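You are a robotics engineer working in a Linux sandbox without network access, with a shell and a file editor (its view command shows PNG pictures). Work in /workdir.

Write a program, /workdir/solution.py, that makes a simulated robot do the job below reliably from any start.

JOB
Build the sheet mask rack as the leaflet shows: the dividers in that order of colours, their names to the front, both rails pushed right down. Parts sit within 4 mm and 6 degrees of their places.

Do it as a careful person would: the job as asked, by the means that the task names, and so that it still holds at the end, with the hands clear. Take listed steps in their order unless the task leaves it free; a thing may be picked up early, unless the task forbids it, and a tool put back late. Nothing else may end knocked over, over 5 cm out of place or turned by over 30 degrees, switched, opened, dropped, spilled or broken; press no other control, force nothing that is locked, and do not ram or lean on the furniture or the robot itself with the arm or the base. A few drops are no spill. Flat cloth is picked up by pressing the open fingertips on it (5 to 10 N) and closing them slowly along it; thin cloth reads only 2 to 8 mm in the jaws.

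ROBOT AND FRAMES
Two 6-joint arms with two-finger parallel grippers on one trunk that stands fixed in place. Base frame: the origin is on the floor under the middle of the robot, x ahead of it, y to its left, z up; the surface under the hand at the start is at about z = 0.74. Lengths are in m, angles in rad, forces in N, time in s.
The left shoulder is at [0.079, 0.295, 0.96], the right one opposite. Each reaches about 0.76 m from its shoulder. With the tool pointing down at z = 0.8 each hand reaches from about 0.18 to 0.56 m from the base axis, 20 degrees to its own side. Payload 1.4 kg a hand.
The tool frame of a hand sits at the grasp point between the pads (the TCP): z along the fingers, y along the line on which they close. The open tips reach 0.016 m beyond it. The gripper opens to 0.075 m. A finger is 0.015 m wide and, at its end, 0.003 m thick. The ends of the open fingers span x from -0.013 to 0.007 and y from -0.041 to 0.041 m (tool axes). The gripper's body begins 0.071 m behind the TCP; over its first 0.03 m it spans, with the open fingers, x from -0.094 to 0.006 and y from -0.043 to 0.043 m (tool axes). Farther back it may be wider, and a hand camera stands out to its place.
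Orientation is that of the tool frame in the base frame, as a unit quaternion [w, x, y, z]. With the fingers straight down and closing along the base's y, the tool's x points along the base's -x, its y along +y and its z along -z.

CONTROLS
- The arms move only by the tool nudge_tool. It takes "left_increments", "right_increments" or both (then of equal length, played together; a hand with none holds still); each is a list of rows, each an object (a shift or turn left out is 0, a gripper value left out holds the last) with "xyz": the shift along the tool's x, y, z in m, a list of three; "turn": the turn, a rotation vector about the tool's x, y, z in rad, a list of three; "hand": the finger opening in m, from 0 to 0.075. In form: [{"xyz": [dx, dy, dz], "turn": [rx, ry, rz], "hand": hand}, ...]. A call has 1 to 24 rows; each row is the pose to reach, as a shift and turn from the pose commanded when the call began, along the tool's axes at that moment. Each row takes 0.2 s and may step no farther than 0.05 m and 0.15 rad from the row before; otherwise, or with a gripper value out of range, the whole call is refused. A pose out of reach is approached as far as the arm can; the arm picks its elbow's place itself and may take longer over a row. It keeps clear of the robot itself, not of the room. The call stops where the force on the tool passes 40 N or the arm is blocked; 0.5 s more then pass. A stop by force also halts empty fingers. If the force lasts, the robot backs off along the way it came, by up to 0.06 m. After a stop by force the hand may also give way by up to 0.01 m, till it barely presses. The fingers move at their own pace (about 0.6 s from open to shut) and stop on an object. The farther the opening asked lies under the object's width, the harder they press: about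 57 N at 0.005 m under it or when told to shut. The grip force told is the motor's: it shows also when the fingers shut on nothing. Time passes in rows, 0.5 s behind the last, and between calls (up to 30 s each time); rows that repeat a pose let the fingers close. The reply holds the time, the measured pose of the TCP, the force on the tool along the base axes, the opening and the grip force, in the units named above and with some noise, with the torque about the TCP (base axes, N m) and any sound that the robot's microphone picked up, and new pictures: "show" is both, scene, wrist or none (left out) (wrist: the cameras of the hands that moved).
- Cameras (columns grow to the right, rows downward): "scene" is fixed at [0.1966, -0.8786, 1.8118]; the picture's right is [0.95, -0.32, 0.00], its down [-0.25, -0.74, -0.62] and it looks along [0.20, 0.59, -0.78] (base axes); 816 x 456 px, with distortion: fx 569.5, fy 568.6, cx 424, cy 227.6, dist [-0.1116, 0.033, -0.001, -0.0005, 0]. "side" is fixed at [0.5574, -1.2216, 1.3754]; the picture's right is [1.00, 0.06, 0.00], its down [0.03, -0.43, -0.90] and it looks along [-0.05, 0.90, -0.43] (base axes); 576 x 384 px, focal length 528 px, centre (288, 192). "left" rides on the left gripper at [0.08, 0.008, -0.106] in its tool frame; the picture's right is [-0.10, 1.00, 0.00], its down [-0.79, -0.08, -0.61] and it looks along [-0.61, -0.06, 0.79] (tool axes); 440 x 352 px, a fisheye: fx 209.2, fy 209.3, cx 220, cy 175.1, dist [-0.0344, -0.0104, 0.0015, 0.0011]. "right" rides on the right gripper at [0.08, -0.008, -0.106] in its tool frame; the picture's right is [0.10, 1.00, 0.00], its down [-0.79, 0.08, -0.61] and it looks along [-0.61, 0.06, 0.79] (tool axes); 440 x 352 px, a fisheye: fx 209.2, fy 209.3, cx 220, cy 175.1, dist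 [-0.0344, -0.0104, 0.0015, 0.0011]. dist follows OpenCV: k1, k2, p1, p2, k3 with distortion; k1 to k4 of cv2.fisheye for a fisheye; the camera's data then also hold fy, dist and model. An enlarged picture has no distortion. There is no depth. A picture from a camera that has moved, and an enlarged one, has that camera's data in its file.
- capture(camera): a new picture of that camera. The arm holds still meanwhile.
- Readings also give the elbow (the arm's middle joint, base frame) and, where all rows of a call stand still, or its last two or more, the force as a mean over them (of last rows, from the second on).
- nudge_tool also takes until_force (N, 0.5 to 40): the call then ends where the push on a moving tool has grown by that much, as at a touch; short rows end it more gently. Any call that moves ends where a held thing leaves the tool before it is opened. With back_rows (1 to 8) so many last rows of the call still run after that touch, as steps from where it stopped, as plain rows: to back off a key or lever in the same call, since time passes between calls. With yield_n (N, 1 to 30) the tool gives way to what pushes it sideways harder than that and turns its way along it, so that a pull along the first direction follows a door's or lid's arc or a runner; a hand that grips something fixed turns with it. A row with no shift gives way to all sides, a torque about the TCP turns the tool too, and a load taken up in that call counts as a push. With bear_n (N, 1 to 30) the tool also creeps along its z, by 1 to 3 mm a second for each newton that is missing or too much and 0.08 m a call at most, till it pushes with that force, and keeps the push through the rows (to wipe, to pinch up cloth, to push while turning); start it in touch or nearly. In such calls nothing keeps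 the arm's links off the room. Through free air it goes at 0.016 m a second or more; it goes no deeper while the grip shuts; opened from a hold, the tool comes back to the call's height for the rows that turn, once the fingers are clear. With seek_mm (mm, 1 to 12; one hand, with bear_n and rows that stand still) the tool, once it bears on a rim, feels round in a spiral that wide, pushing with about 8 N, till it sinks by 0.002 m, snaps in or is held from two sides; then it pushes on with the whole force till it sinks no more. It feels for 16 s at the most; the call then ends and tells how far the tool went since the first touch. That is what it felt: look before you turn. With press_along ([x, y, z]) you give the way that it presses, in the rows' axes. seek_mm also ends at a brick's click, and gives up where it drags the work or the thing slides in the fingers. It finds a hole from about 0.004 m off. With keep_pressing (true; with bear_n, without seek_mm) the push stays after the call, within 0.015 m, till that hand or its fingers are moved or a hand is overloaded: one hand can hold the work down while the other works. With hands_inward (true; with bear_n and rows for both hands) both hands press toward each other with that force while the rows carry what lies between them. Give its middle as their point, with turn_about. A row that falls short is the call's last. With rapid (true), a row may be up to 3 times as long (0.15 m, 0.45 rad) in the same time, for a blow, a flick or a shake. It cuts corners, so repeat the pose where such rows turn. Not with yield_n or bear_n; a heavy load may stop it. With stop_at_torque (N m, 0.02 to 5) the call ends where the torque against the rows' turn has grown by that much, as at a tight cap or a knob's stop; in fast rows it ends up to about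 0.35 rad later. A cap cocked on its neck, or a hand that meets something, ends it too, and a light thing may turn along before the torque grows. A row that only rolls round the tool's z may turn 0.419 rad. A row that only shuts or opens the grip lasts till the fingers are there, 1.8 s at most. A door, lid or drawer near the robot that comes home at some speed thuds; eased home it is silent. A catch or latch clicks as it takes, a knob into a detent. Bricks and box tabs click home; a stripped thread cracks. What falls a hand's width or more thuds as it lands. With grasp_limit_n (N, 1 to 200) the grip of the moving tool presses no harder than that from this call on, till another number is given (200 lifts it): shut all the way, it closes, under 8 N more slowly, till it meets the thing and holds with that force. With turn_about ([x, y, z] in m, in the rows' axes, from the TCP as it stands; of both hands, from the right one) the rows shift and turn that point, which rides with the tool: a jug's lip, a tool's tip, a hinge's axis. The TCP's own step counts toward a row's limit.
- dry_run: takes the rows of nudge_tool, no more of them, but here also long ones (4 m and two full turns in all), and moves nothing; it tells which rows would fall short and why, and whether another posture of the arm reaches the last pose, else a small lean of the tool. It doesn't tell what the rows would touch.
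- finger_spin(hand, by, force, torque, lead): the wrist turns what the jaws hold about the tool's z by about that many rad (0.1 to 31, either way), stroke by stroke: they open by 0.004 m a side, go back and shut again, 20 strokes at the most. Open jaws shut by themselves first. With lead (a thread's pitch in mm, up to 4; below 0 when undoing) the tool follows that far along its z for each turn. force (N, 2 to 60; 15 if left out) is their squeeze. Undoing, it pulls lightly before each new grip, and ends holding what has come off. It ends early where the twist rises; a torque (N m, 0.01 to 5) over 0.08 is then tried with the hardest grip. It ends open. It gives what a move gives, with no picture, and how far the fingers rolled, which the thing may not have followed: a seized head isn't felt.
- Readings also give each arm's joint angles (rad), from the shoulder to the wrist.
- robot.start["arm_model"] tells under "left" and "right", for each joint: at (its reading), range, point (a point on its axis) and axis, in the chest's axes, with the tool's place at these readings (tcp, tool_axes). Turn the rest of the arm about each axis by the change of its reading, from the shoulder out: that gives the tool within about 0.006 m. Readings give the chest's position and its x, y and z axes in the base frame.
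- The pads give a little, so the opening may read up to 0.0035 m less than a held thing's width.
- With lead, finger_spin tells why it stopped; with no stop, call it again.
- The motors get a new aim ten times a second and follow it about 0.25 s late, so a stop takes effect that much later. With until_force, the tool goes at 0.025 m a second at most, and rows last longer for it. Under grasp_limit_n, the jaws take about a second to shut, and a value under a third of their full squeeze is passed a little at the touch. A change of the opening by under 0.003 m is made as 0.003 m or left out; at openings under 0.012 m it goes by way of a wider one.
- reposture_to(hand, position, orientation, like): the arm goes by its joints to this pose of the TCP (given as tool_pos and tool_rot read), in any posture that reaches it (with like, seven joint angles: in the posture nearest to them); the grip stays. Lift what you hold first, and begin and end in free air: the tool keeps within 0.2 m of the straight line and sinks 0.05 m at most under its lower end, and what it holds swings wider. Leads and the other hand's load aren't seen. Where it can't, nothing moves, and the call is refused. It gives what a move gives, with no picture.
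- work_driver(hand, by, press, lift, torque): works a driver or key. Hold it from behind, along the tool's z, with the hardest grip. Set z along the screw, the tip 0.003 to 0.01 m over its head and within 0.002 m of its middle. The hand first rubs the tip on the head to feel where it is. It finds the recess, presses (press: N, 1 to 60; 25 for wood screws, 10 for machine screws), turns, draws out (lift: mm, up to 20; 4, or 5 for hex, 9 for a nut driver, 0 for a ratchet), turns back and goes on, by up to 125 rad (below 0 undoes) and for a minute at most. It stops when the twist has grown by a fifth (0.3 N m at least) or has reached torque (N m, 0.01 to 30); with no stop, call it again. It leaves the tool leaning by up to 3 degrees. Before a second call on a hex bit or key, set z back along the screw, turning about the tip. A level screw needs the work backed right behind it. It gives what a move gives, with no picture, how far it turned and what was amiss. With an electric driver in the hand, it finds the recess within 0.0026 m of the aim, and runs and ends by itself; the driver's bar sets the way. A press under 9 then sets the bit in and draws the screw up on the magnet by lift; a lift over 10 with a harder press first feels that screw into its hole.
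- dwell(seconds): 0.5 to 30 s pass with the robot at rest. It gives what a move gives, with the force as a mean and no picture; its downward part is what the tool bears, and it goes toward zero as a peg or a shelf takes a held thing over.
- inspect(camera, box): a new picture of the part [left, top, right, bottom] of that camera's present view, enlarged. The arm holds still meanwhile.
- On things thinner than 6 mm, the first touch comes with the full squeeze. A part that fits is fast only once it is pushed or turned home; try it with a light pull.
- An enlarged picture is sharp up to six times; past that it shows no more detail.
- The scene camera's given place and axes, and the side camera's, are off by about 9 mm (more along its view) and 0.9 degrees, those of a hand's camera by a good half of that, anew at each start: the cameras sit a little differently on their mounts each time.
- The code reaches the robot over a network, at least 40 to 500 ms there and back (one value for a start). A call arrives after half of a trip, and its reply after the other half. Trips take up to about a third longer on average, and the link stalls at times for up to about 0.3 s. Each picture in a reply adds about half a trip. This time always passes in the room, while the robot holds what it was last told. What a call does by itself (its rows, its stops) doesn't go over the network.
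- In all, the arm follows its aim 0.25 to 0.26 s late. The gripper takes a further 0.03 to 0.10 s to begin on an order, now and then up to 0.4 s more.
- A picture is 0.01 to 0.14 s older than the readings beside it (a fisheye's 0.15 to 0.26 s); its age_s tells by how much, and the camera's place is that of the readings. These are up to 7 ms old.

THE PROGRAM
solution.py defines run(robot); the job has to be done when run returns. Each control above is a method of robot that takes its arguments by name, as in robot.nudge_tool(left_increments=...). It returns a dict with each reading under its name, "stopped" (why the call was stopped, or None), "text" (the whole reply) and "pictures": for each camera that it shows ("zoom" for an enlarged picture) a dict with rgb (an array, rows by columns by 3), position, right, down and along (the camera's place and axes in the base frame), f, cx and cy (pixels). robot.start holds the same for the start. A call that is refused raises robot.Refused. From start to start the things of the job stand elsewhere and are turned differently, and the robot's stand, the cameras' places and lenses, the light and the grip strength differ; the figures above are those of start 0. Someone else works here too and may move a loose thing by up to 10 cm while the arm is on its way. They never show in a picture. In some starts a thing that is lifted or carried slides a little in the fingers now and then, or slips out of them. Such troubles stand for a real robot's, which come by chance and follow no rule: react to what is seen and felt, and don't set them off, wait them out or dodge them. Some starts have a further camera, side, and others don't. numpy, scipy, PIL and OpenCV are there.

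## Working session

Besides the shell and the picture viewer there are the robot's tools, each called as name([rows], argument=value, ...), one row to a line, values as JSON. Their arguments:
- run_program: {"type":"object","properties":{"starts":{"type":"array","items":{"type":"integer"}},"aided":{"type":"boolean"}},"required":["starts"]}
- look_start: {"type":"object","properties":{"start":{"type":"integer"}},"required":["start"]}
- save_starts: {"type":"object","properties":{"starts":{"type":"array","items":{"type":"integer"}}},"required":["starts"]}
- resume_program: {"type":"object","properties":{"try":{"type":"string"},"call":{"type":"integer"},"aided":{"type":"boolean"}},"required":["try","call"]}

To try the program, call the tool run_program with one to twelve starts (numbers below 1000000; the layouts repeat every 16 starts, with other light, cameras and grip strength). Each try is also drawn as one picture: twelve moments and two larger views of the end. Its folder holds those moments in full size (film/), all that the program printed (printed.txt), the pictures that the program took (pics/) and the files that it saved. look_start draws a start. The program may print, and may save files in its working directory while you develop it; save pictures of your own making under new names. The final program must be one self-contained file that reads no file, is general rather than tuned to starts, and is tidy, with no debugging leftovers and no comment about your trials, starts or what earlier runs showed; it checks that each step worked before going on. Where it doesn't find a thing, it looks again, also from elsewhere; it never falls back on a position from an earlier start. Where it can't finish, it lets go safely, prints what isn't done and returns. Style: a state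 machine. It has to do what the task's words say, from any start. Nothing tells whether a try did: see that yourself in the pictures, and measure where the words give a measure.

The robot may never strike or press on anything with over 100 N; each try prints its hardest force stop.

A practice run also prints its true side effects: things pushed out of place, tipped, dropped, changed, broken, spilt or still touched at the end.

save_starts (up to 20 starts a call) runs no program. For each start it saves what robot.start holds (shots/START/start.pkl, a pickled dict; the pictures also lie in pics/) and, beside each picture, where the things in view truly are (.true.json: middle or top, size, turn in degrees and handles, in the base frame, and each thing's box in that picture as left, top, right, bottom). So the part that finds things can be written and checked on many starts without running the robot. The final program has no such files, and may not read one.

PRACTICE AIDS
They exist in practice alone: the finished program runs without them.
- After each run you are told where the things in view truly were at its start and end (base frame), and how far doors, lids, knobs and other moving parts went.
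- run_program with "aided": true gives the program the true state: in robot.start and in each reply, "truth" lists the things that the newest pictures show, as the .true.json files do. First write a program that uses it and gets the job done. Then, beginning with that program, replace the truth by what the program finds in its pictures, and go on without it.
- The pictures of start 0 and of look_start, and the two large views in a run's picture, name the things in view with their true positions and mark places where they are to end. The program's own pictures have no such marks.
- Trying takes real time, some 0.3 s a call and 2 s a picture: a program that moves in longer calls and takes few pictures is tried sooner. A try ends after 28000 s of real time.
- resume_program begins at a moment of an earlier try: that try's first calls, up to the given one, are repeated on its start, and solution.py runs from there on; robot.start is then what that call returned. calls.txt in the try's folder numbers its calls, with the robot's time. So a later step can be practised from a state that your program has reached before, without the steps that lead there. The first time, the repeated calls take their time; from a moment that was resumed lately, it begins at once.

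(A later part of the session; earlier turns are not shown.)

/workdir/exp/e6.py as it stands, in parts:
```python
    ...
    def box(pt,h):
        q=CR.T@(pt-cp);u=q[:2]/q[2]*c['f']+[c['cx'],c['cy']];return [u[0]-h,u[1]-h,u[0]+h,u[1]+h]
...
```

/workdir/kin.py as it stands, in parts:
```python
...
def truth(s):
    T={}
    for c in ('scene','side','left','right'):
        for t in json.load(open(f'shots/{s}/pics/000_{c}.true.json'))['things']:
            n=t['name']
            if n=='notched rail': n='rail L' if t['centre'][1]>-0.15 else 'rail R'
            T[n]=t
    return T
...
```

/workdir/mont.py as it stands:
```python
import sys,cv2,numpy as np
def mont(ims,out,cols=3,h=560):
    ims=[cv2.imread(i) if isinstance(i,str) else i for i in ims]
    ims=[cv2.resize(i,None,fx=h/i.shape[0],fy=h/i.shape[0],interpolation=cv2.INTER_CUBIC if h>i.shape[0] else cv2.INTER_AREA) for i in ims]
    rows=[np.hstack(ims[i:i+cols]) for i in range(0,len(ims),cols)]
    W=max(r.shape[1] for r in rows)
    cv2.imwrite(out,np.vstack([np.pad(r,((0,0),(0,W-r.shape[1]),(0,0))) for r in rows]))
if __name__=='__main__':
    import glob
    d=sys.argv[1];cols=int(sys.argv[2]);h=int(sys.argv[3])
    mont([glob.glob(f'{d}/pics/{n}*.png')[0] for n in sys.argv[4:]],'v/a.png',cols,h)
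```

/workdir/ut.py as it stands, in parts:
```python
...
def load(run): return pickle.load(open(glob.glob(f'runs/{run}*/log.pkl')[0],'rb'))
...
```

View /workdir/v/a.png

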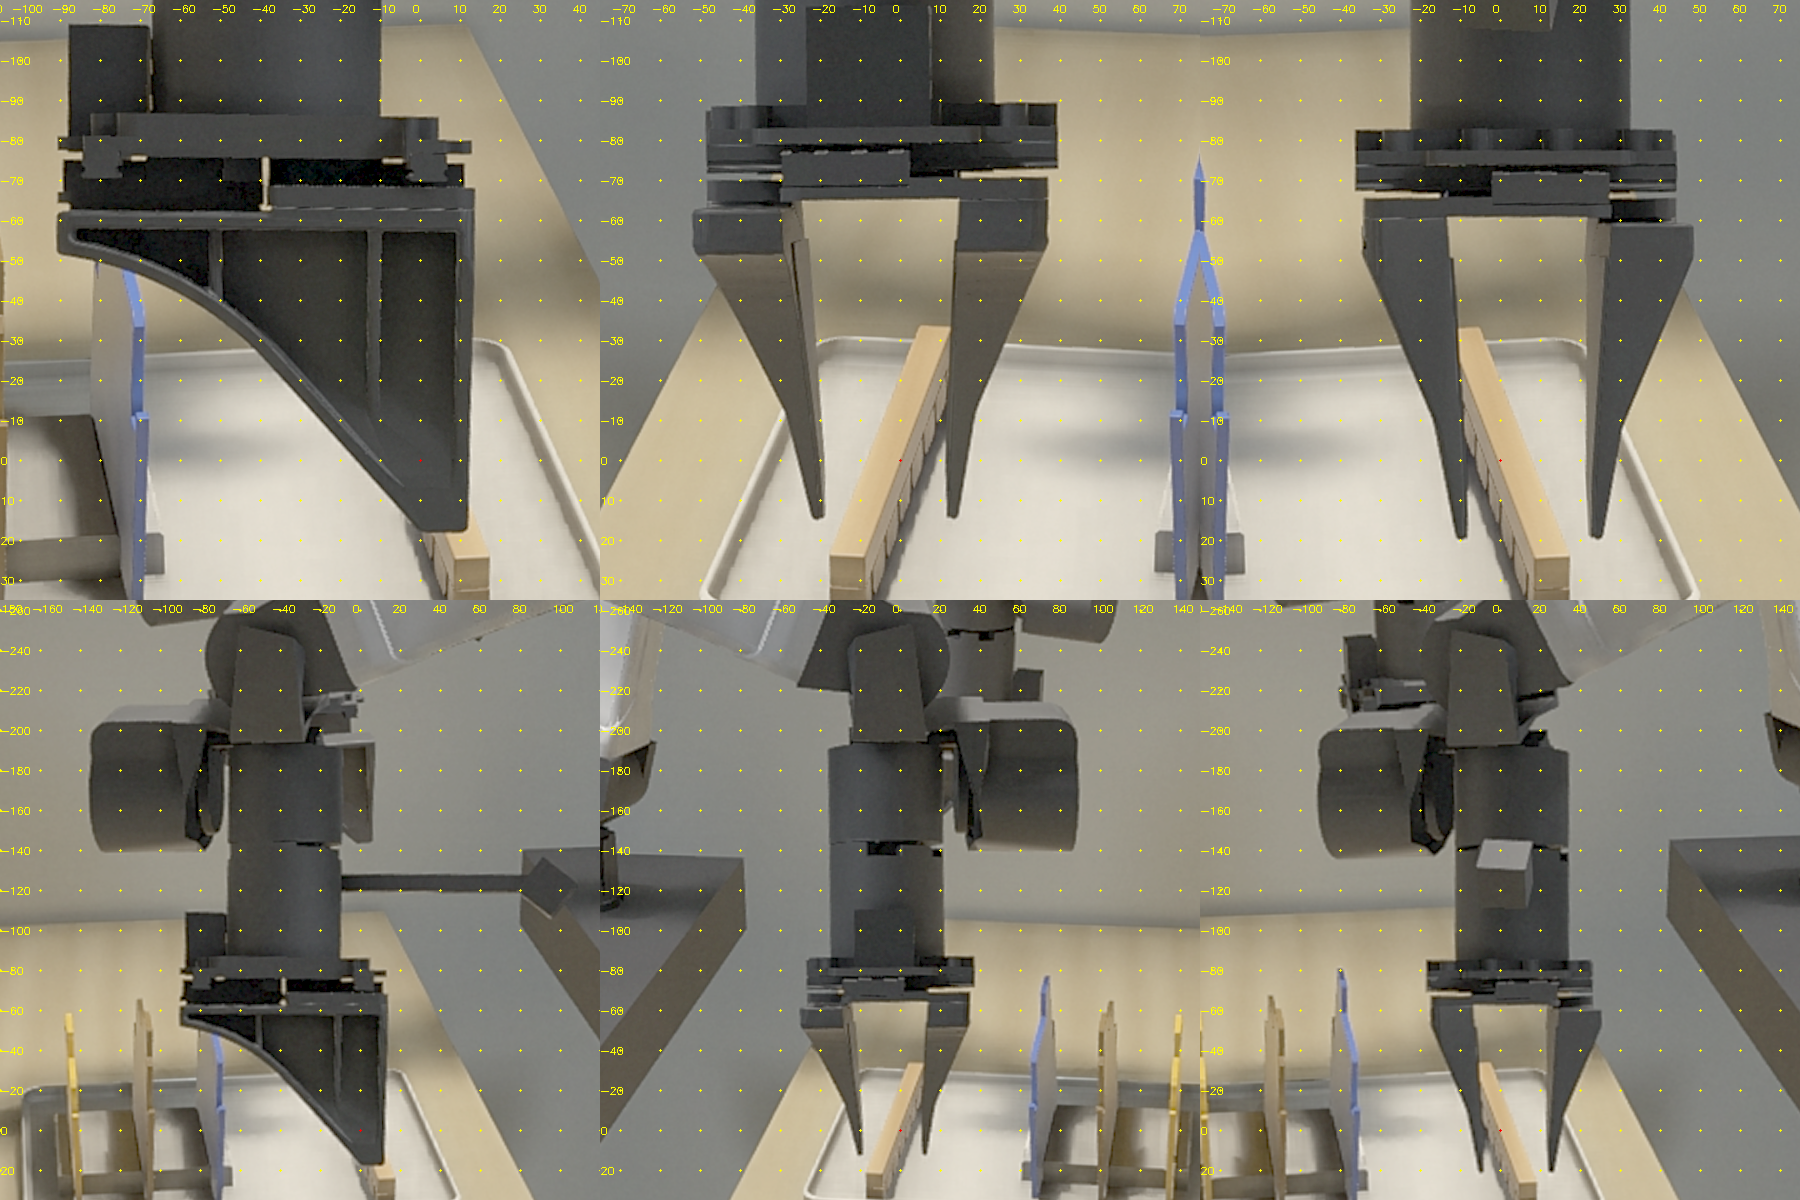

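```bash
cd /workdir; mkdir -p src
cat > src/a_geometry.py <<'E'
"""Builds the sheet mask rack.

The hand cameras keep a model of the table up to date by fitting the parts' edges to their
pictures. The right hand sets every part while the left hand watches from the side; parts from
the left tray are handed over first. Every part's frame has x to the back, y to the left, z up.
"""
import itertools

import cv2
import numpy as np
from scipy.optimize import linear_sum_assignment
from scipy.spatial.transform import Rotation

MM = 0.001
DEG = np.pi / 180
EX, EY, EZ = np.eye(3)
TABLE = 0.74


# ---------------------------------------------------------------------------------- geometry

def frame(position=(0, 0, 0), turn=(0, 0, 0)):
    """The pose with this position and rotation vector."""
    pose = np.eye(4)
    pose[:3, :3] = Rotation.from_rotvec(turn).as_matrix()
    pose[:3, 3] = position
    return pose


def from_axes(position, *axes):
    u, _, vt = np.linalg.svd(np.column_stack(axes))
    pose = frame(position)
    pose[:3, :3] = u @ vt
    return pose


def invert(pose):
    return np.linalg.inv(pose)


def transform(pose, points):
    """Points through one pose, or through each of a stack of poses."""
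    points = np.asarray(points, float)
    origin = pose[..., :3, 3] if points.ndim == 1 else pose[..., None, :3, 3]
    return points @ np.swapaxes(pose[..., :3, :3], -1, -2) + origin


def difference(a, b):
    """Shift and turn that lead from pose a to pose b, along a's axes."""
    step = invert(a) @ b
    return np.r_[step[:3, 3], Rotation.from_matrix(step[:3, :3]).as_rotvec()]


def moved(pose, step):
    return pose @ frame(step[:3], step[3:])


def shifted(pose, shift):
    """The pose shifted along the room's axes."""
    return frame(shift) @ pose


def unit(vectors):
    return vectors / np.maximum(np.linalg.norm(vectors, axis=-1, keepdims=True), 1e-12)


def spread(shift, turn):
    """Six standard deviations, given in millimetres and degrees."""
    return np.r_[np.broadcast_to(shift, 3) * MM, np.broadcast_to(turn, 3) * DEG]


def tool_pose(position, heading, lean):
    """Fingers down, the camera's side towards heading, the tips swung away from it by lean."""
    return frame(position, EZ * heading) @ frame(turn=EY * lean) @ frame(turn=EX * np.pi)
E
cat > src/b_shapes.py <<'E'


# ------------------------------------------------------------------------------------ shapes

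OUTLINE, GROOVE, SEAM = range(3)
EDGE_STEP = 4 * MM


def box_distance(points, low, high):
    beyond = np.maximum(np.multiply(low, MM) - points, points - np.multiply(high, MM))
    return np.linalg.norm(np.maximum(beyond, 0), axis=-1) + np.minimum(beyond.max(-1), 0)


def rod_distance(points, a, b, radius):
    along = b - a
    share = np.clip(((points - a) * along).sum(-1) / (along * along).sum(-1), 0, 1)
    return np.linalg.norm(points - a - share[..., None] * along, axis=-1) - radius


def lattice(*axes):
    return np.array(list(itertools.product(*axes)), float)


class Shape:
    """A rigid form: edges to look for, a signed distance and points on its surface.

    Measures are given in millimetres and kept in metres.
    """

    def __init__(self, low, high):
        self.low, self.high = np.multiply(low, MM), np.multiply(high, MM)
        self.edges = np.zeros((0, 14))
        self.surface = np.zeros((0, 3))

    def add_edge(self, a, b, face, other_face, kind=OUTLINE, weight=1.0):
        a, b = np.multiply(a, MM), np.multiply(b, MM)
        length = np.linalg.norm(b - a)
        count = max(1, round(length / EDGE_STEP))
        points = a + (np.arange(count)[:, None] + 0.5) / count * (b - a)
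        rest = np.r_[(b - a) / count, face, other_face, kind, weight]
        self.edges = np.vstack([self.edges, np.c_[points, np.tile(rest, (count, 1))]])

    def add_loop(self, corners, face, kind=OUTLINE, weight=1.0, inward=False):
        """The edges round a face; the corners run anticlockwise about the face's normal."""
        corners = np.asarray(corners, float)
        for a, b in zip(corners, np.roll(corners, -1, 0)):
            side = unit(np.cross(b - a, face))
            self.add_edge(a, b, face, -side if inward else side, kind, weight)


class Board(Shape):
    """A flat part: an outline in y and z, with a thickness along x."""

    CELL, BORDER = 0.5, 30

    def __init__(self, outline, thickness):
        self.outline = outline = np.array(outline, float)
        half = thickness / 2
        super().__init__([-half, *outline.min(0)], [half, *outline.max(0)])
        self.add_loop(np.insert(outline, 0, half, 1), EX)
        self.add_loop(np.insert(outline, 0, -half, 1)[::-1], -EX)
        sides = unit(np.cross(np.insert(np.roll(outline, -1, 0) - outline, 0, 0, 1), EX))
        for corner, before, after in zip(outline, np.roll(sides, 1, 0), sides):
            if np.cross(before, after)[0] > 0.5:
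                self.add_edge([-half, *corner], [half, *corner], before, after)
        self.origin = outline.min(0) - self.BORDER
        mask = np.zeros(((np.ptp(outline, axis=0) + 2 * self.BORDER) / self.CELL).astype(int)[::-1], np.uint8)
        cv2.fillPoly(mask, [np.round((outline - self.origin) / self.CELL).astype(np.int32)], 1)
        outside, inside = (cv2.distanceTransform(m, cv2.DIST_L2, 5) for m in (1 - mask, mask))
        self.field = (outside - inside + 0.5) * self.CELL * MM
        grid = lattice([0], np.arange(-96, 97, 12) * MM, np.arange(6, 135, 12) * MM)
        rim = self.edges[self.edges[:, 6] > 0.9, :3][::2] * [0, 1, 1]
        self.surface = np.vstack([rim, grid[self.face_distance(grid) < -3 * MM]])

    def face_distance(self, points):
        cell = (points[..., 1:] / MM - self.origin) / self.CELL
        index = np.clip(np.round(cell), 0, np.array(self.field.shape[::-1]) - 1).astype(int)
        return self.field[index[..., 1], index[..., 0]] + np.abs(cell - index).max(-1).round() * self.CELL * MM

    def distance(self, points):
        return np.maximum(np.abs(points[..., 0]) - self.high[0], self.face_distance(points))


def plate_shape(shoulder, tab=None):
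    side = [(79, 0), (79, 70), (73, 70), (73, 62), (60, 62), (60, 68), (58, 72),
            (58, shoulder - 4), (54, shoulder)]
    top = [] if tab is None else [(tab + 19, shoulder), (tab + 17, shoulder + 18),
                                  (tab - 17, shoulder + 18), (tab - 19, shoulder)]
    return Board(side + top + [(-y, z) for y, z in side[::-1]], 4)


GROOVES = np.arange(84, -85, -28)
BASE_TOP = 23 * MM


def rail_shape():
    notch = [(-5.3, 0), (-2.35, 4.5), (-2.35, 11), (2.35, 11), (2.35, 4.5), (5.3, 0)]
    teeth = [(y + dy, z) for y in GROOVES[::-1] for dy, z in notch]
    return Board([(-97, 0)] + teeth + [(97, 0), (97, 23), (-97, 23)], 12)


class BaseShape(Shape):
    def __init__(self):
        super().__init__([-104, -90, 0], [104, 90, 23])
        corners = np.array([(104, 90), (-104, 90), (-104, -90), (104, -90)])
        self.add_loop(np.insert(corners, 2, 23, 1), EZ, weight=1.5)
        self.add_loop(np.insert(corners, 2, 0, 1)[::-1], -EZ, weight=0.5)
        for x, side in itertools.product(GROOVES, (-1, 1)):
            wall = x + side * 2.35
            self.add_edge([wall, -78, 21.5], [wall, 78, 21.5], EZ, -side * EX, GROOVE, 0.7)
            self.add_edge([x - 2, side * 80, 21.5], [x + 2, side * 80, 21.5], EZ, -side * EY, GROOVE, 2)
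        self.surface = lattice(np.linspace(-104, 104, 12), np.linspace(-90, 90, 10), [23]) * MM

    def distance(self, points):
        return box_distance(points, [-104, -90, -50], [104, 90, 21.4])


SLOTS = (105, 60, 15, -30)
TRAY_FLOOR = 4 * MM


class TrayShape(Shape):
    def __init__(self):
        super().__init__([-140, -115, 0], [140, 115, 20])
        self.add_loop(self.ring(0, 12), EZ)
        self.add_loop(self.ring(3, 12), EZ, SEAM, 0.5, inward=True)
        self.add_loop(self.ring(0, 0)[::-1], -EZ, weight=0.5)
        self.surface = self.edges[self.edges[:, 12] == SEAM, :3][::3]

    @staticmethod
    def ring(inset, height, radius=12):
        angles = np.radians(np.repeat([0, 90, 180, 270], 3) + np.tile([0, 45, 90], 4))
        centres = np.repeat([(1, 1), (-1, 1), (-1, -1), (1, -1)], 3, 0) * [140 - radius, 115 - radius]
        return np.insert(centres + (radius - inset) * np.c_[np.cos(angles), np.sin(angles)], 2, height, 1)

    def distance(self, points):
        dish = np.maximum(box_distance(points, [-139, -114, -50], [139, 114, 12]),
                          -box_distance(points, [-137, -112, 4], [137, 112, 90]))
        return np.minimum(dish, box_distance(points, [0, -45, 0], [115, 45, 20]))


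class FingerShape(Shape):
    """One finger, its pad at y = 0 and its back on the given side."""

    PROFILE = np.array([(-96, -55), (-75, -51), (-57, -43), (-45, -32), (-5, 16)])
    BACK = np.array([(-53, 25.5), (-15, 8), (16, 3.3)])

    def __init__(self, side):
        super().__init__([-96, min(0, 26 * side), -64], [7, max(0, 26 * side), 16])
        self.side = side
        back = side * EY
        for (z0, y0), (z1, y1) in zip(self.BACK, self.BACK[1:]):
            self.add_edge([7, side * y0, z0], [7, side * y1, z1], EX, back)
        self.add_edge([7, side * 3, -38], [7, 0, 16], EX, -back)
        self.add_edge([7, 0, 16], [7, side * 3.3, 16], EX, EZ, weight=8)
        profile = np.vstack([self.PROFILE, [(-25, -8), (7, 16), (7, -15), (7, -53)]])
        thickness = np.interp(profile[:, 1], *self.BACK.T)
        self.surface = np.vstack([np.insert(profile, 1, y, 1) for y in (0, side * thickness)]) * MM

    def distance(self, points):
        x, y, z = np.moveaxis(points / MM, -1, 0)
        profile = np.maximum.reduce([x - 7, -96 - x, z - 16, -64 - z,
                                     0.7 * (z - np.interp(x, *self.PROFILE.T))])
        across = np.maximum(-self.side * y, 0.92 * (self.side * y - np.interp(z, *self.BACK.T)))
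        return np.maximum(profile, across) * MM


class PalmShape(Shape):
    """The gripper's body with its motors and the camera on its stalk."""

    RODS = np.array([[-44, 0, -100, -44, 0, -175], [-20, 0, -126, 80, 0, -126],
                     [89, -3, -121, 89, 3, -121]]).reshape(3, 2, 3) * MM
    RADII = np.array([33, 6, 17]) * MM

    def __init__(self):
        super().__init__([-96, -42, -208], [106, 42, -64])
        self.surface = np.vstack([lattice([-96, -44, 7], [-42, 0, 42], [-88, -64]),
                                  lattice([-72, -16], [-20, 20], [-120, -155, -190]),
                                  lattice([77, 103], [-15, 15], [-135, -108]),
                                  [(20, 0, -126), (50, 0, -126)]]) * MM

    def distance(self, points):
        rods = [rod_distance(points, a, b, radius) for (a, b), radius in zip(self.RODS, self.RADII)]
        return np.minimum.reduce(rods + [box_distance(points, [-96, -42, -88], [7, 42, -64])])


class Body:
    """A thing of the model, placed relative to the body that carries it."""

    def __init__(self, name, shape=None, colour=None, parent=None, local=np.eye(4)):
        self.name, self.shape, self.colour = name, shape, colour
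        self.parent, self.local = parent, local

    @property
    def pose(self):
        return self.local if self.parent is None else self.parent.pose @ self.local

    def attach(self, parent):
        self.local = self.pose if parent is None else invert(parent.pose) @ self.pose
        self.parent = parent

    def rides_on(self, body):
        return self is body or (self.parent is not None and self.parent.rides_on(body))

    def blocks(self, eye, points, margin):
        """Which of the points this body hides from the eye."""
        into = invert(self.pose)
        eye = transform(into, eye)
        rays = transform(into, points) - eye
        rays[rays == 0] = 1e-9
        near, far = (self.shape.low - margin - eye) / rays, (self.shape.high + margin - eye) / rays
        enter = np.maximum(np.minimum(near, far).max(1), 0.04 / np.linalg.norm(rays, axis=1))
        leave = np.minimum(np.maximum(near, far).min(1), 1 - 2 * MM / np.linalg.norm(rays, axis=1))
        hit = enter < leave
        steps = np.linspace(enter[hit], leave[hit], 8 if isinstance(self.shape, Board) else 24)
        hit[hit] = (self.shape.distance(eye + steps[..., None] * rays[hit]) < margin).any(0)
        return hit
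E
cat > src/c_vision.py <<'E'


# ------------------------------------------------------------------------------------ vision

COLOURS = {}


class View:
    """One picture, taken by a camera of the model."""

    def __init__(self, picture, camera):
        self.camera = camera
        self.rgb = cv2.GaussianBlur(picture["rgb"].astype(np.float32), (0, 0), 0.7)
        self.size = np.array(self.rgb.shape[1::-1])
        self.focal = np.array([picture["f"], picture.get("fy", picture["f"])])
        self.centre = np.array([picture["cx"], picture["cy"]])
        self.bend = picture.get("dist")

    def project(self, points):
        """The pixels of points in the room; what the lens cannot see lands far outside."""
        local = transform(invert(self.camera.pose), points)
        off_axis = np.maximum(np.linalg.norm(local[..., :2], axis=-1), 1e-9)
        angle = np.arctan2(off_axis, local[..., 2])
        if self.bend is None:
            radius = np.tan(np.minimum(angle, 1.5))
        else:
            radius = angle * np.polyval([*self.bend[::-1], 1], angle ** 2) + 10 * (angle > 1.03)
        return local[..., :2] * (radius / off_axis)[..., None] * self.focal + self.centre

    def contains(self, pixels, border=2):
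        return ((pixels > border) & (pixels < self.size - 1 - border)).all(-1)

    def sample(self, pixels, image=None):
        return cv2.remap(self.rgb if image is None else image, pixels.astype(np.float32), None,
                         cv2.INTER_LINEAR, borderMode=cv2.BORDER_REPLICATE)

    def likeness(self, rgb, colour):
        return np.ones(rgb.shape[:-1])

    def hidden(self, points, bodies, owner=None):
        eye = self.camera.pose[:3, 3]
        hidden = np.zeros(len(points), bool)
        for body in bodies:
            gripper = isinstance(body.shape, (FingerShape, PalmShape))
            margin = -0.4 * MM if body is owner else 1.5 * MM if gripper else 0.0
            hidden[~hidden] = body.blocks(eye, points[~hidden], margin)
        return hidden


class Traces:
    """Points on the model's edges in one view, and the picture's edges that lie across them."""

    KEPT = 6

    def __init__(self, view, body, bodies):
        self.view, self.body = view, body
        pose, edges = body.pose, body.shape.edges
        points = transform(pose, edges[:, :3])
        step, face, other = (edges[:, i:i + 3] @ pose[:3, :3].T for i in (3, 6, 9))
        sight = unit(view.camera.pose[:3, 3] - points)
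        facing, other_facing = (face * sight).sum(1), (other * sight).sum(1)
        pixels = view.project(points)
        kind = edges[:, 12]
        keep = np.where(kind == OUTLINE, np.maximum(facing, other_facing) > 0, facing > 0.3)
        keep &= view.contains(pixels, 4)
        keep[keep] = ~view.hidden(points[keep], bodies, body)
        self.kind = np.where((kind == OUTLINE) & (np.minimum(facing, other_facing) > 0), SEAM, kind)[keep]
        self.points, self.pixels = points[keep], pixels[keep]
        slopes = np.stack([view.project(self.points + axis * 1e-5) - self.pixels for axis in np.eye(3)], -1) / 1e-5
        along = np.einsum("nij,nj->ni", slopes, step[keep])
        outward = np.where(kind[:, None] == GROOVE, other, face + other)[keep]
        self.across = unit(along[:, ::-1] * [1, -1])
        self.across *= np.sign(np.einsum("ni,nij,nj->n", self.across, slopes, outward) + 1e-9)[:, None]
        self.slope = np.einsum("ni,nij->nj", self.across, slopes)
        self.weight = edges[keep, 13] * np.minimum(np.linalg.norm(along, axis=1) / 6, 1)
        self.weight *= np.where(self.kind == SEAM, 0.4, 1)

    def leverage(self, body):
        """Pixels across the edges for each of the body's six motions."""
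        sign = int(self.body.rides_on(body)) - int(self.view.camera.rides_on(body))
        pose = body.pose
        moment = np.cross(self.points - pose[:3, 3], self.slope)
        return sign * np.hstack([self.slope @ pose[:3, :3], moment @ pose[:3, :3]])

    def search(self, reach):
        """The offsets and strengths of the best picture edges within reach of each point."""
        taps = np.arange(-reach - 4, reach + 5)
        line = self.pixels[:, None] + taps[:, None] * self.across[:, None]
        along = self.across[:, None, ::-1] * [1, -1]
        rgb = sum(self.view.sample(line + k * along) for k in (-1.5, 0, 1.5)) / 3
        change = rgb[:, 5:-3] - rgb[:, 3:-5]
        steep = np.where(self.kind[:, None] == GROOVE, np.maximum(-change.mean(2), 0),
                         np.sqrt((change ** 2).mean(2)))
        contrast = np.maximum(steep - 1.5, 0) / (rgb[:, 4:-4].mean(2) + 15)
        like = self.view.likeness(rgb, self.body.colour)
        inner, outer = like[:, 2:-6], like[:, 7:-1]
        strength = contrast / (contrast + 0.07) * np.select(
            [self.kind[:, None] == OUTLINE, self.kind[:, None] == SEAM],
            [(0.15 + 0.85 * inner) * (1 - 0.6 * outer), 0.15 + 0.85 * np.minimum(inner, outer)],
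            contrast / (contrast + 0.1) * 1.3)
        before, here, after = steep[:, :-2], steep[:, 1:-1], steep[:, 2:]
        peak = (here > before) & (here >= after) & self.view.contains(line[:, 5:-5])
        offsets = taps[5:-5] + 0.5 * (after - before) / np.maximum(2 * here - before - after, 1e-6) * peak
        strength = strength[:, 1:-1] * peak
        best = np.argsort(-strength * (1 - 0.3 * np.abs(offsets) / reach), axis=1)[:, :self.KEPT]
        return np.take_along_axis(offsets, best, 1), np.take_along_axis(strength, best, 1)


def agreement(offsets, strengths, shift, width):
    return strengths * np.exp(-0.5 * ((offsets - shift[:, None]) / width) ** 2)


def scatter_search(lever, weight, offsets, strengths, reach):
    """The motion (in standard deviations) that lays most edges right, by the cross-entropy method."""
    random = np.random.default_rng(0)
    bins = np.arange(-reach, reach + 1)
    gains, directions = np.linalg.eigh((lever * weight[:, None]).T @ lever / weight.sum())
    directions = directions[:, gains > 0.05]
    if not directions.size:
        return np.zeros(lever.shape[1])
    lever = (lever @ directions).astype(np.float32)
    mean, cover = np.zeros(directions.shape[1]), np.eye(directions.shape[1]) * 1.3
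    for width in np.geomspace(max(reach / 7, 2), 1.5, 8):
        table = (strengths[..., None] * np.exp(-0.5 * ((offsets[..., None] - bins) / width) ** 2)).max(1)
        table[:, [0, -1]] = 0
        table = (table * weight[:, None]).astype(np.float32)
        trials = random.multivariate_normal(mean, cover, 500)
        trials[0] = mean
        index = np.clip(trials.astype(np.float32) @ lever.T + (reach + 0.5), 0, 2 * reach).astype(np.int32)
        score = table.ravel()[index + np.arange(len(table)) * len(bins)].sum(1) / weight.sum()
        elite = trials[np.argsort(0.001 * (trials ** 2).sum(1) - score)[:40]]
        mean, cover = elite[:15].mean(0), 0.25 * cover + np.atleast_2d(np.cov(elite.T))
    return directions @ mean


def fit(views, bodies, targets, free, rough=True):
    """Moves the free bodies till the targets' edges lie on those of the pictures.

    free maps each body to the standard deviations of its six motions. Returns, for each target,
    how much of its edges is in sight and how well that part agrees with the pictures.
    """
    origin = {body: body.local for body in free}
    sigma = np.concatenate(list(free.values()))
    for first in (rough, False, False):
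        traces = [Traces(view, target, bodies) for view in views for target in targets]
        traces = [trace for trace in traces if trace.weight.sum() > 0.1]
        if not traces:
            return {target: (0.0, 0.0) for target in targets}
        lever = np.vstack([np.hstack([trace.leverage(body) for body in free]) for trace in traces]) * sigma
        weight = np.concatenate([trace.weight for trace in traces])
        reach = int(np.clip(2.5 * np.percentile(np.linalg.norm(lever, axis=1), 90), 8, 48)) if first else 8
        offsets, strengths = (np.vstack(part) for part in zip(*(trace.search(reach) for trace in traces)))
        strayed = np.concatenate([difference(origin[body], body.local) for body in free]) / np.maximum(sigma, 1e-9)
        strayed[sigma == 0] = 0
        motion = scatter_search(lever, weight, offsets, strengths, reach) if first else np.zeros(len(sigma))
        for width in (3, 2.5, 2, 1.5, 1.2, 1, 1) if first else (1.5, 1.2, 1, 0.9, 0.9):
            votes = agreement(offsets, strengths, lever @ motion, width)
            total = votes.sum(1)
            aim = (votes * offsets).sum(1) / (total + 1e-9)
            trust = weight * total / (total + 0.15) / width ** 2
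            motion = np.linalg.solve((lever * trust[:, None]).T @ lever + np.eye(len(sigma)),
                                     lever.T @ (trust * aim) - strayed)
        for body, step in zip(free, (motion * sigma).reshape(-1, 6)):
            body.local = moved(body.local, step)
    matched = weight * np.minimum(agreement(offsets, strengths, lever @ motion, 1.0).max(1) / 0.25, 1)
    owner = np.concatenate([[targets.index(trace.body)] * len(trace.weight) for trace in traces])
    return {target: (weight[owner == i].sum(), matched[owner == i].sum() / (weight[owner == i].sum() + 1e-9))
            for i, target in enumerate(targets)}
E
cat > dv.py <<'E'
"""offline helpers on top of src"""
import glob,pickle,time,sys,json
_src=''.join(open(f).read() for f in sorted(glob.glob('/workdir/src/*.py')))
open('/workdir/_lib.py','w').write(_src)
from _lib import *
from mont import mont
np.set_printoptions(precision=3,suppress=True,linewidth=200)
def q2T(p,q):
    T=np.eye(4);T[:3,:3]=Rotation.from_quat([*q[1:],q[0]]).as_matrix();T[:3,3]=p;return T
def camT(p): return from_axes(p['position'],p['right'],p['down'],p['along'])
def draw(view,bodies,targets,s=2,gain=1.3,box=None):
    im=cv2.resize(np.clip(view.rgb[:,:,::-1]*gain,0,255).astype(np.uint8),None,fx=s,fy=s,interpolation=cv2.INTER_CUBIC)
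    for t in targets:
        tr=Traces(view,t,bodies)
        if not len(tr.weight): continue
        o,st=tr.search(8);ok=agreement(o,st,np.zeros(len(o)),1.0).max(1)/0.25
        for p,k,g in zip(tr.pixels,tr.kind,ok):
            c=(0,255,0) if g>.6 else (0,255,255) if g>.3 else (0,0,255)
            if k==SEAM: c=(255,255,0) if g>.5 else (255,0,255)
            cv2.circle(im,tuple(np.round(((p+.5)*s-.5)*16).astype(int)),12,c,-1,cv2.LINE_AA,4)
    if box: im=im[box[1]*s:box[3]*s,box[0]*s:box[2]*s]
    return im
E
cat > t4.py <<'E'
from dv import *
PL={'back plate':(135,None),'olive divider':(97,-34.5),'cucumber divider':(97,0),'blueberry divider':(97,34.5),'pomegranate divider':(85,-34.5),'honey divider':(85,0),'aloe divider':(85,34.5)}
SH={k:plate_shape(*v) for k,v in PL.items()};RS=rail_shape();BS=BaseShape();TS=TrayShape();FS=[FingerShape(-1),FingerShape(1)];PS=PalmShape()
import kin
def scene(s):
    T=kin.truth(s%16);B={}
    def pl(t,z): return frame([*t['centre'][:2],z],EZ*np.radians(t['yaw']+90))
    B['base']=Body('base',BS,'wood',None,pl(T['grooved base'],TABLE))
    for sd in ('left','right'): B[sd]=Body(sd,TS,'grey',None,pl(T[sd+' file tray'],TABLE));B['rail'+sd]=Body('rail'+sd,RS,'wood',B[sd],frame([-.092,0,.004]))
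    for k in PL:
        tr=B['left' if T[k]['centre'][1]>0 else 'right'];x=transform(invert(tr.pose),T[k]['centre'])[0]
        B[k]=Body(k,SH[k],k.split()[0],tr,frame([min(SLOTS,key=lambda a:abs(a*MM-x))*MM,0,.004]))
    return B
def hand(e,side):
    p=list(e['pics'].values())[0];l=e['last']
    H=Body('hand',PS,'black',None,q2T(l[side+'_tool_pos'],l[side+'_tool_rot']));w=l[side+'_grip_width']
    F=[Body('finger',FS[i],'black',H,frame([0,(2*i-1)*w/2,0])) for i in (0,1)]
    C=Body('cam',None,None,H,invert(H.local)@camT(p));return H,F,C,View(p,C)
if __name__=='__main__':
    s=int(sys.argv[1]);log=[e for e in pickle.load(open(f'runs/007_start{s}/log.pkl','rb')) if e.get('pics')]
    ims=[]
    for i in map(int,sys.argv[2:]):
        e=log[i];B=scene(s);H,F,C,V=hand(e,e['side']);H0=H.local;bodies=list(B.values())+[H]+F;t=time.time()
        tg=list(B.values())
        r=fit([V],bodies,tg,{H:spread(8,2)})
        fr={H:spread(2,.5),B['left']:spread([2,2,0],[0,0,1]),B['right']:spread([2,2,0],[0,0,1])}
        fr.update({B[k]:spread([1,2,0],[0,2.5,.5]) for k in PL});fr.update({B['rail'+k]:spread([2,2,0],[0,0,1]) for k in ('left','right')})
        r=fit([V],bodies,tg,fr)
        print(i,e['side'],difference(H0,H.local)/spread(1,1),' '.join(f'{b.name[:4]}:{a:.0f}/{q:.2f}' for b,(a,q) in r.items() if a>5),round(time.time()-t,1))
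        ims.append(draw(V,bodies,tg))
    mont(ims,'v/a.png',2,880)
E
python3 t4.py 17 13 14 20 22
```

```text
Traceback (most recent call last):
  File "/workdir/t4.py", line 23, in <module>
    e=log[i];B=scene(s);H,F,C,V=hand(e,e['side']);H0=H.local;bodies=list(B.values())+[H]+F;t=time.time()
               ~~~~~^^^
  File "/workdir/t4.py", line 9, in scene
    for sd in ('left','right'): B[sd]=Body(sd,TS,'grey',None,pl(T[sd+' file tray'],TABLE));B['rail'+sd]=Body('rail'+sd,RS,'wood',B[sd],frame([-.092,0,.004]))
                                                                ~^^^^^^^^^^^^^^^^^
KeyError: 'left file tray'
```

View /workdir/v/a.png

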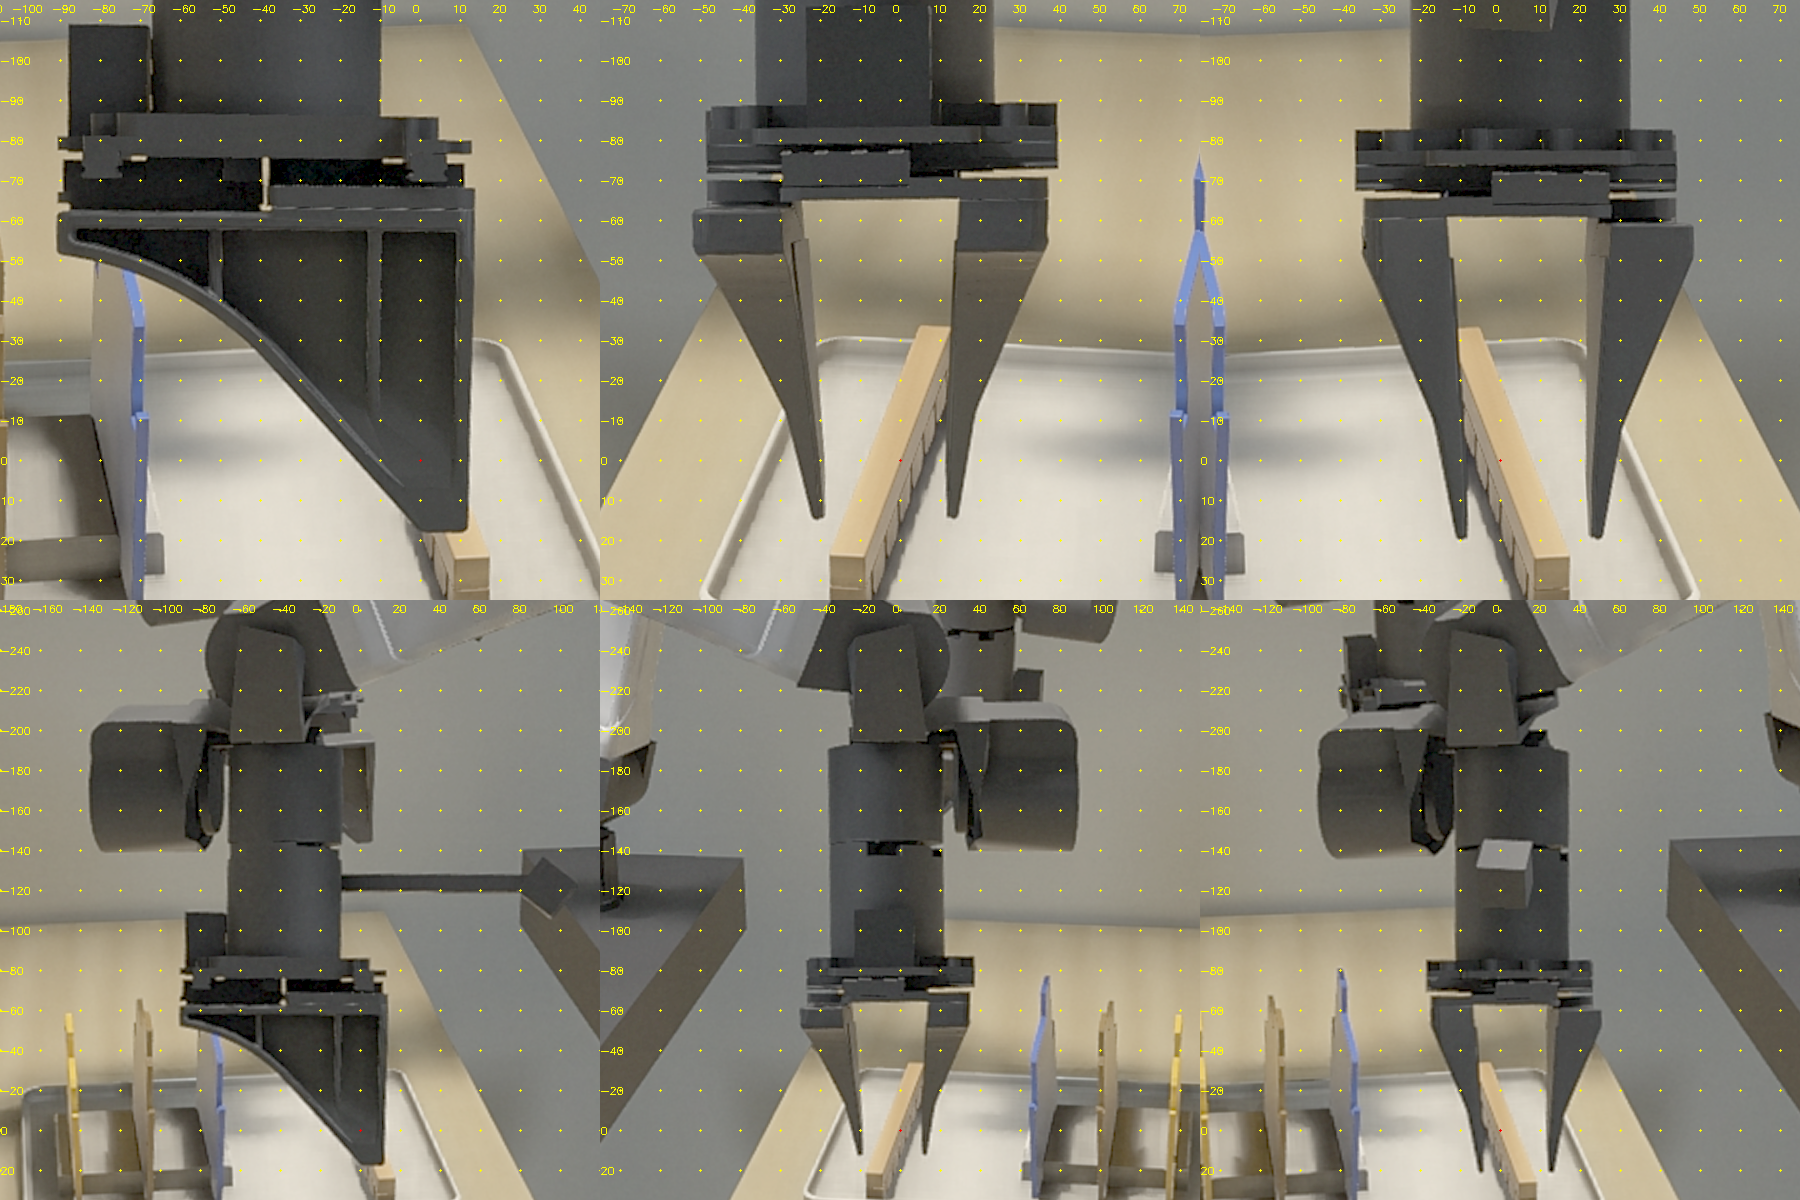

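```bash
cd /workdir; python3 - <<'E'
s=open('t4.py').read()
s=s.replace("T=kin.truth(s%16);B={}","T={t['name']:t for e in LOG(s) for t in e['r'].get('truth',[])};B={}")
s=s.replace("import kin\n","import functools\n@functools.cache\ndef LOG(s): return [e for e in pickle.load(open(f'runs/007_start{s}/log.pkl','rb')) if e.get('pics')]\n")
open('t4.py','w').write(s)
E
python3 t4.py 17 13 14 20 22
```

```text
13 right [ 2.148  0.424  8.476 -3.244 -2.174 -3.042] base:459/0.86 left:80/0.96 rail:38/0.85 righ:11/0.98 oliv:10/0.66 blue:14/0.75 hone:5/0.88 0.5
14 right [-2.041 -3.861 11.743 -1.849 -2.815 -4.387] base:421/0.84 left:70/0.84 rail:40/0.89 oliv:16/0.75 blue:16/0.84 hone:15/0.80 0.3
20 right [-7.941 -0.899  8.629 -1.272 -3.099 -2.826] base:80/0.75 righ:120/0.96 rail:77/0.55 back:89/0.90 cucu:73/0.93 pome:44/0.89 aloe:58/0.96 0.4
22 left [-1.718  3.135 -1.786  2.578 -2.06   1.798] base:461/0.92 left:91/0.90 rail:53/0.92 oliv:48/0.85 blue:50/0.92 hone:39/0.86 0.5
```

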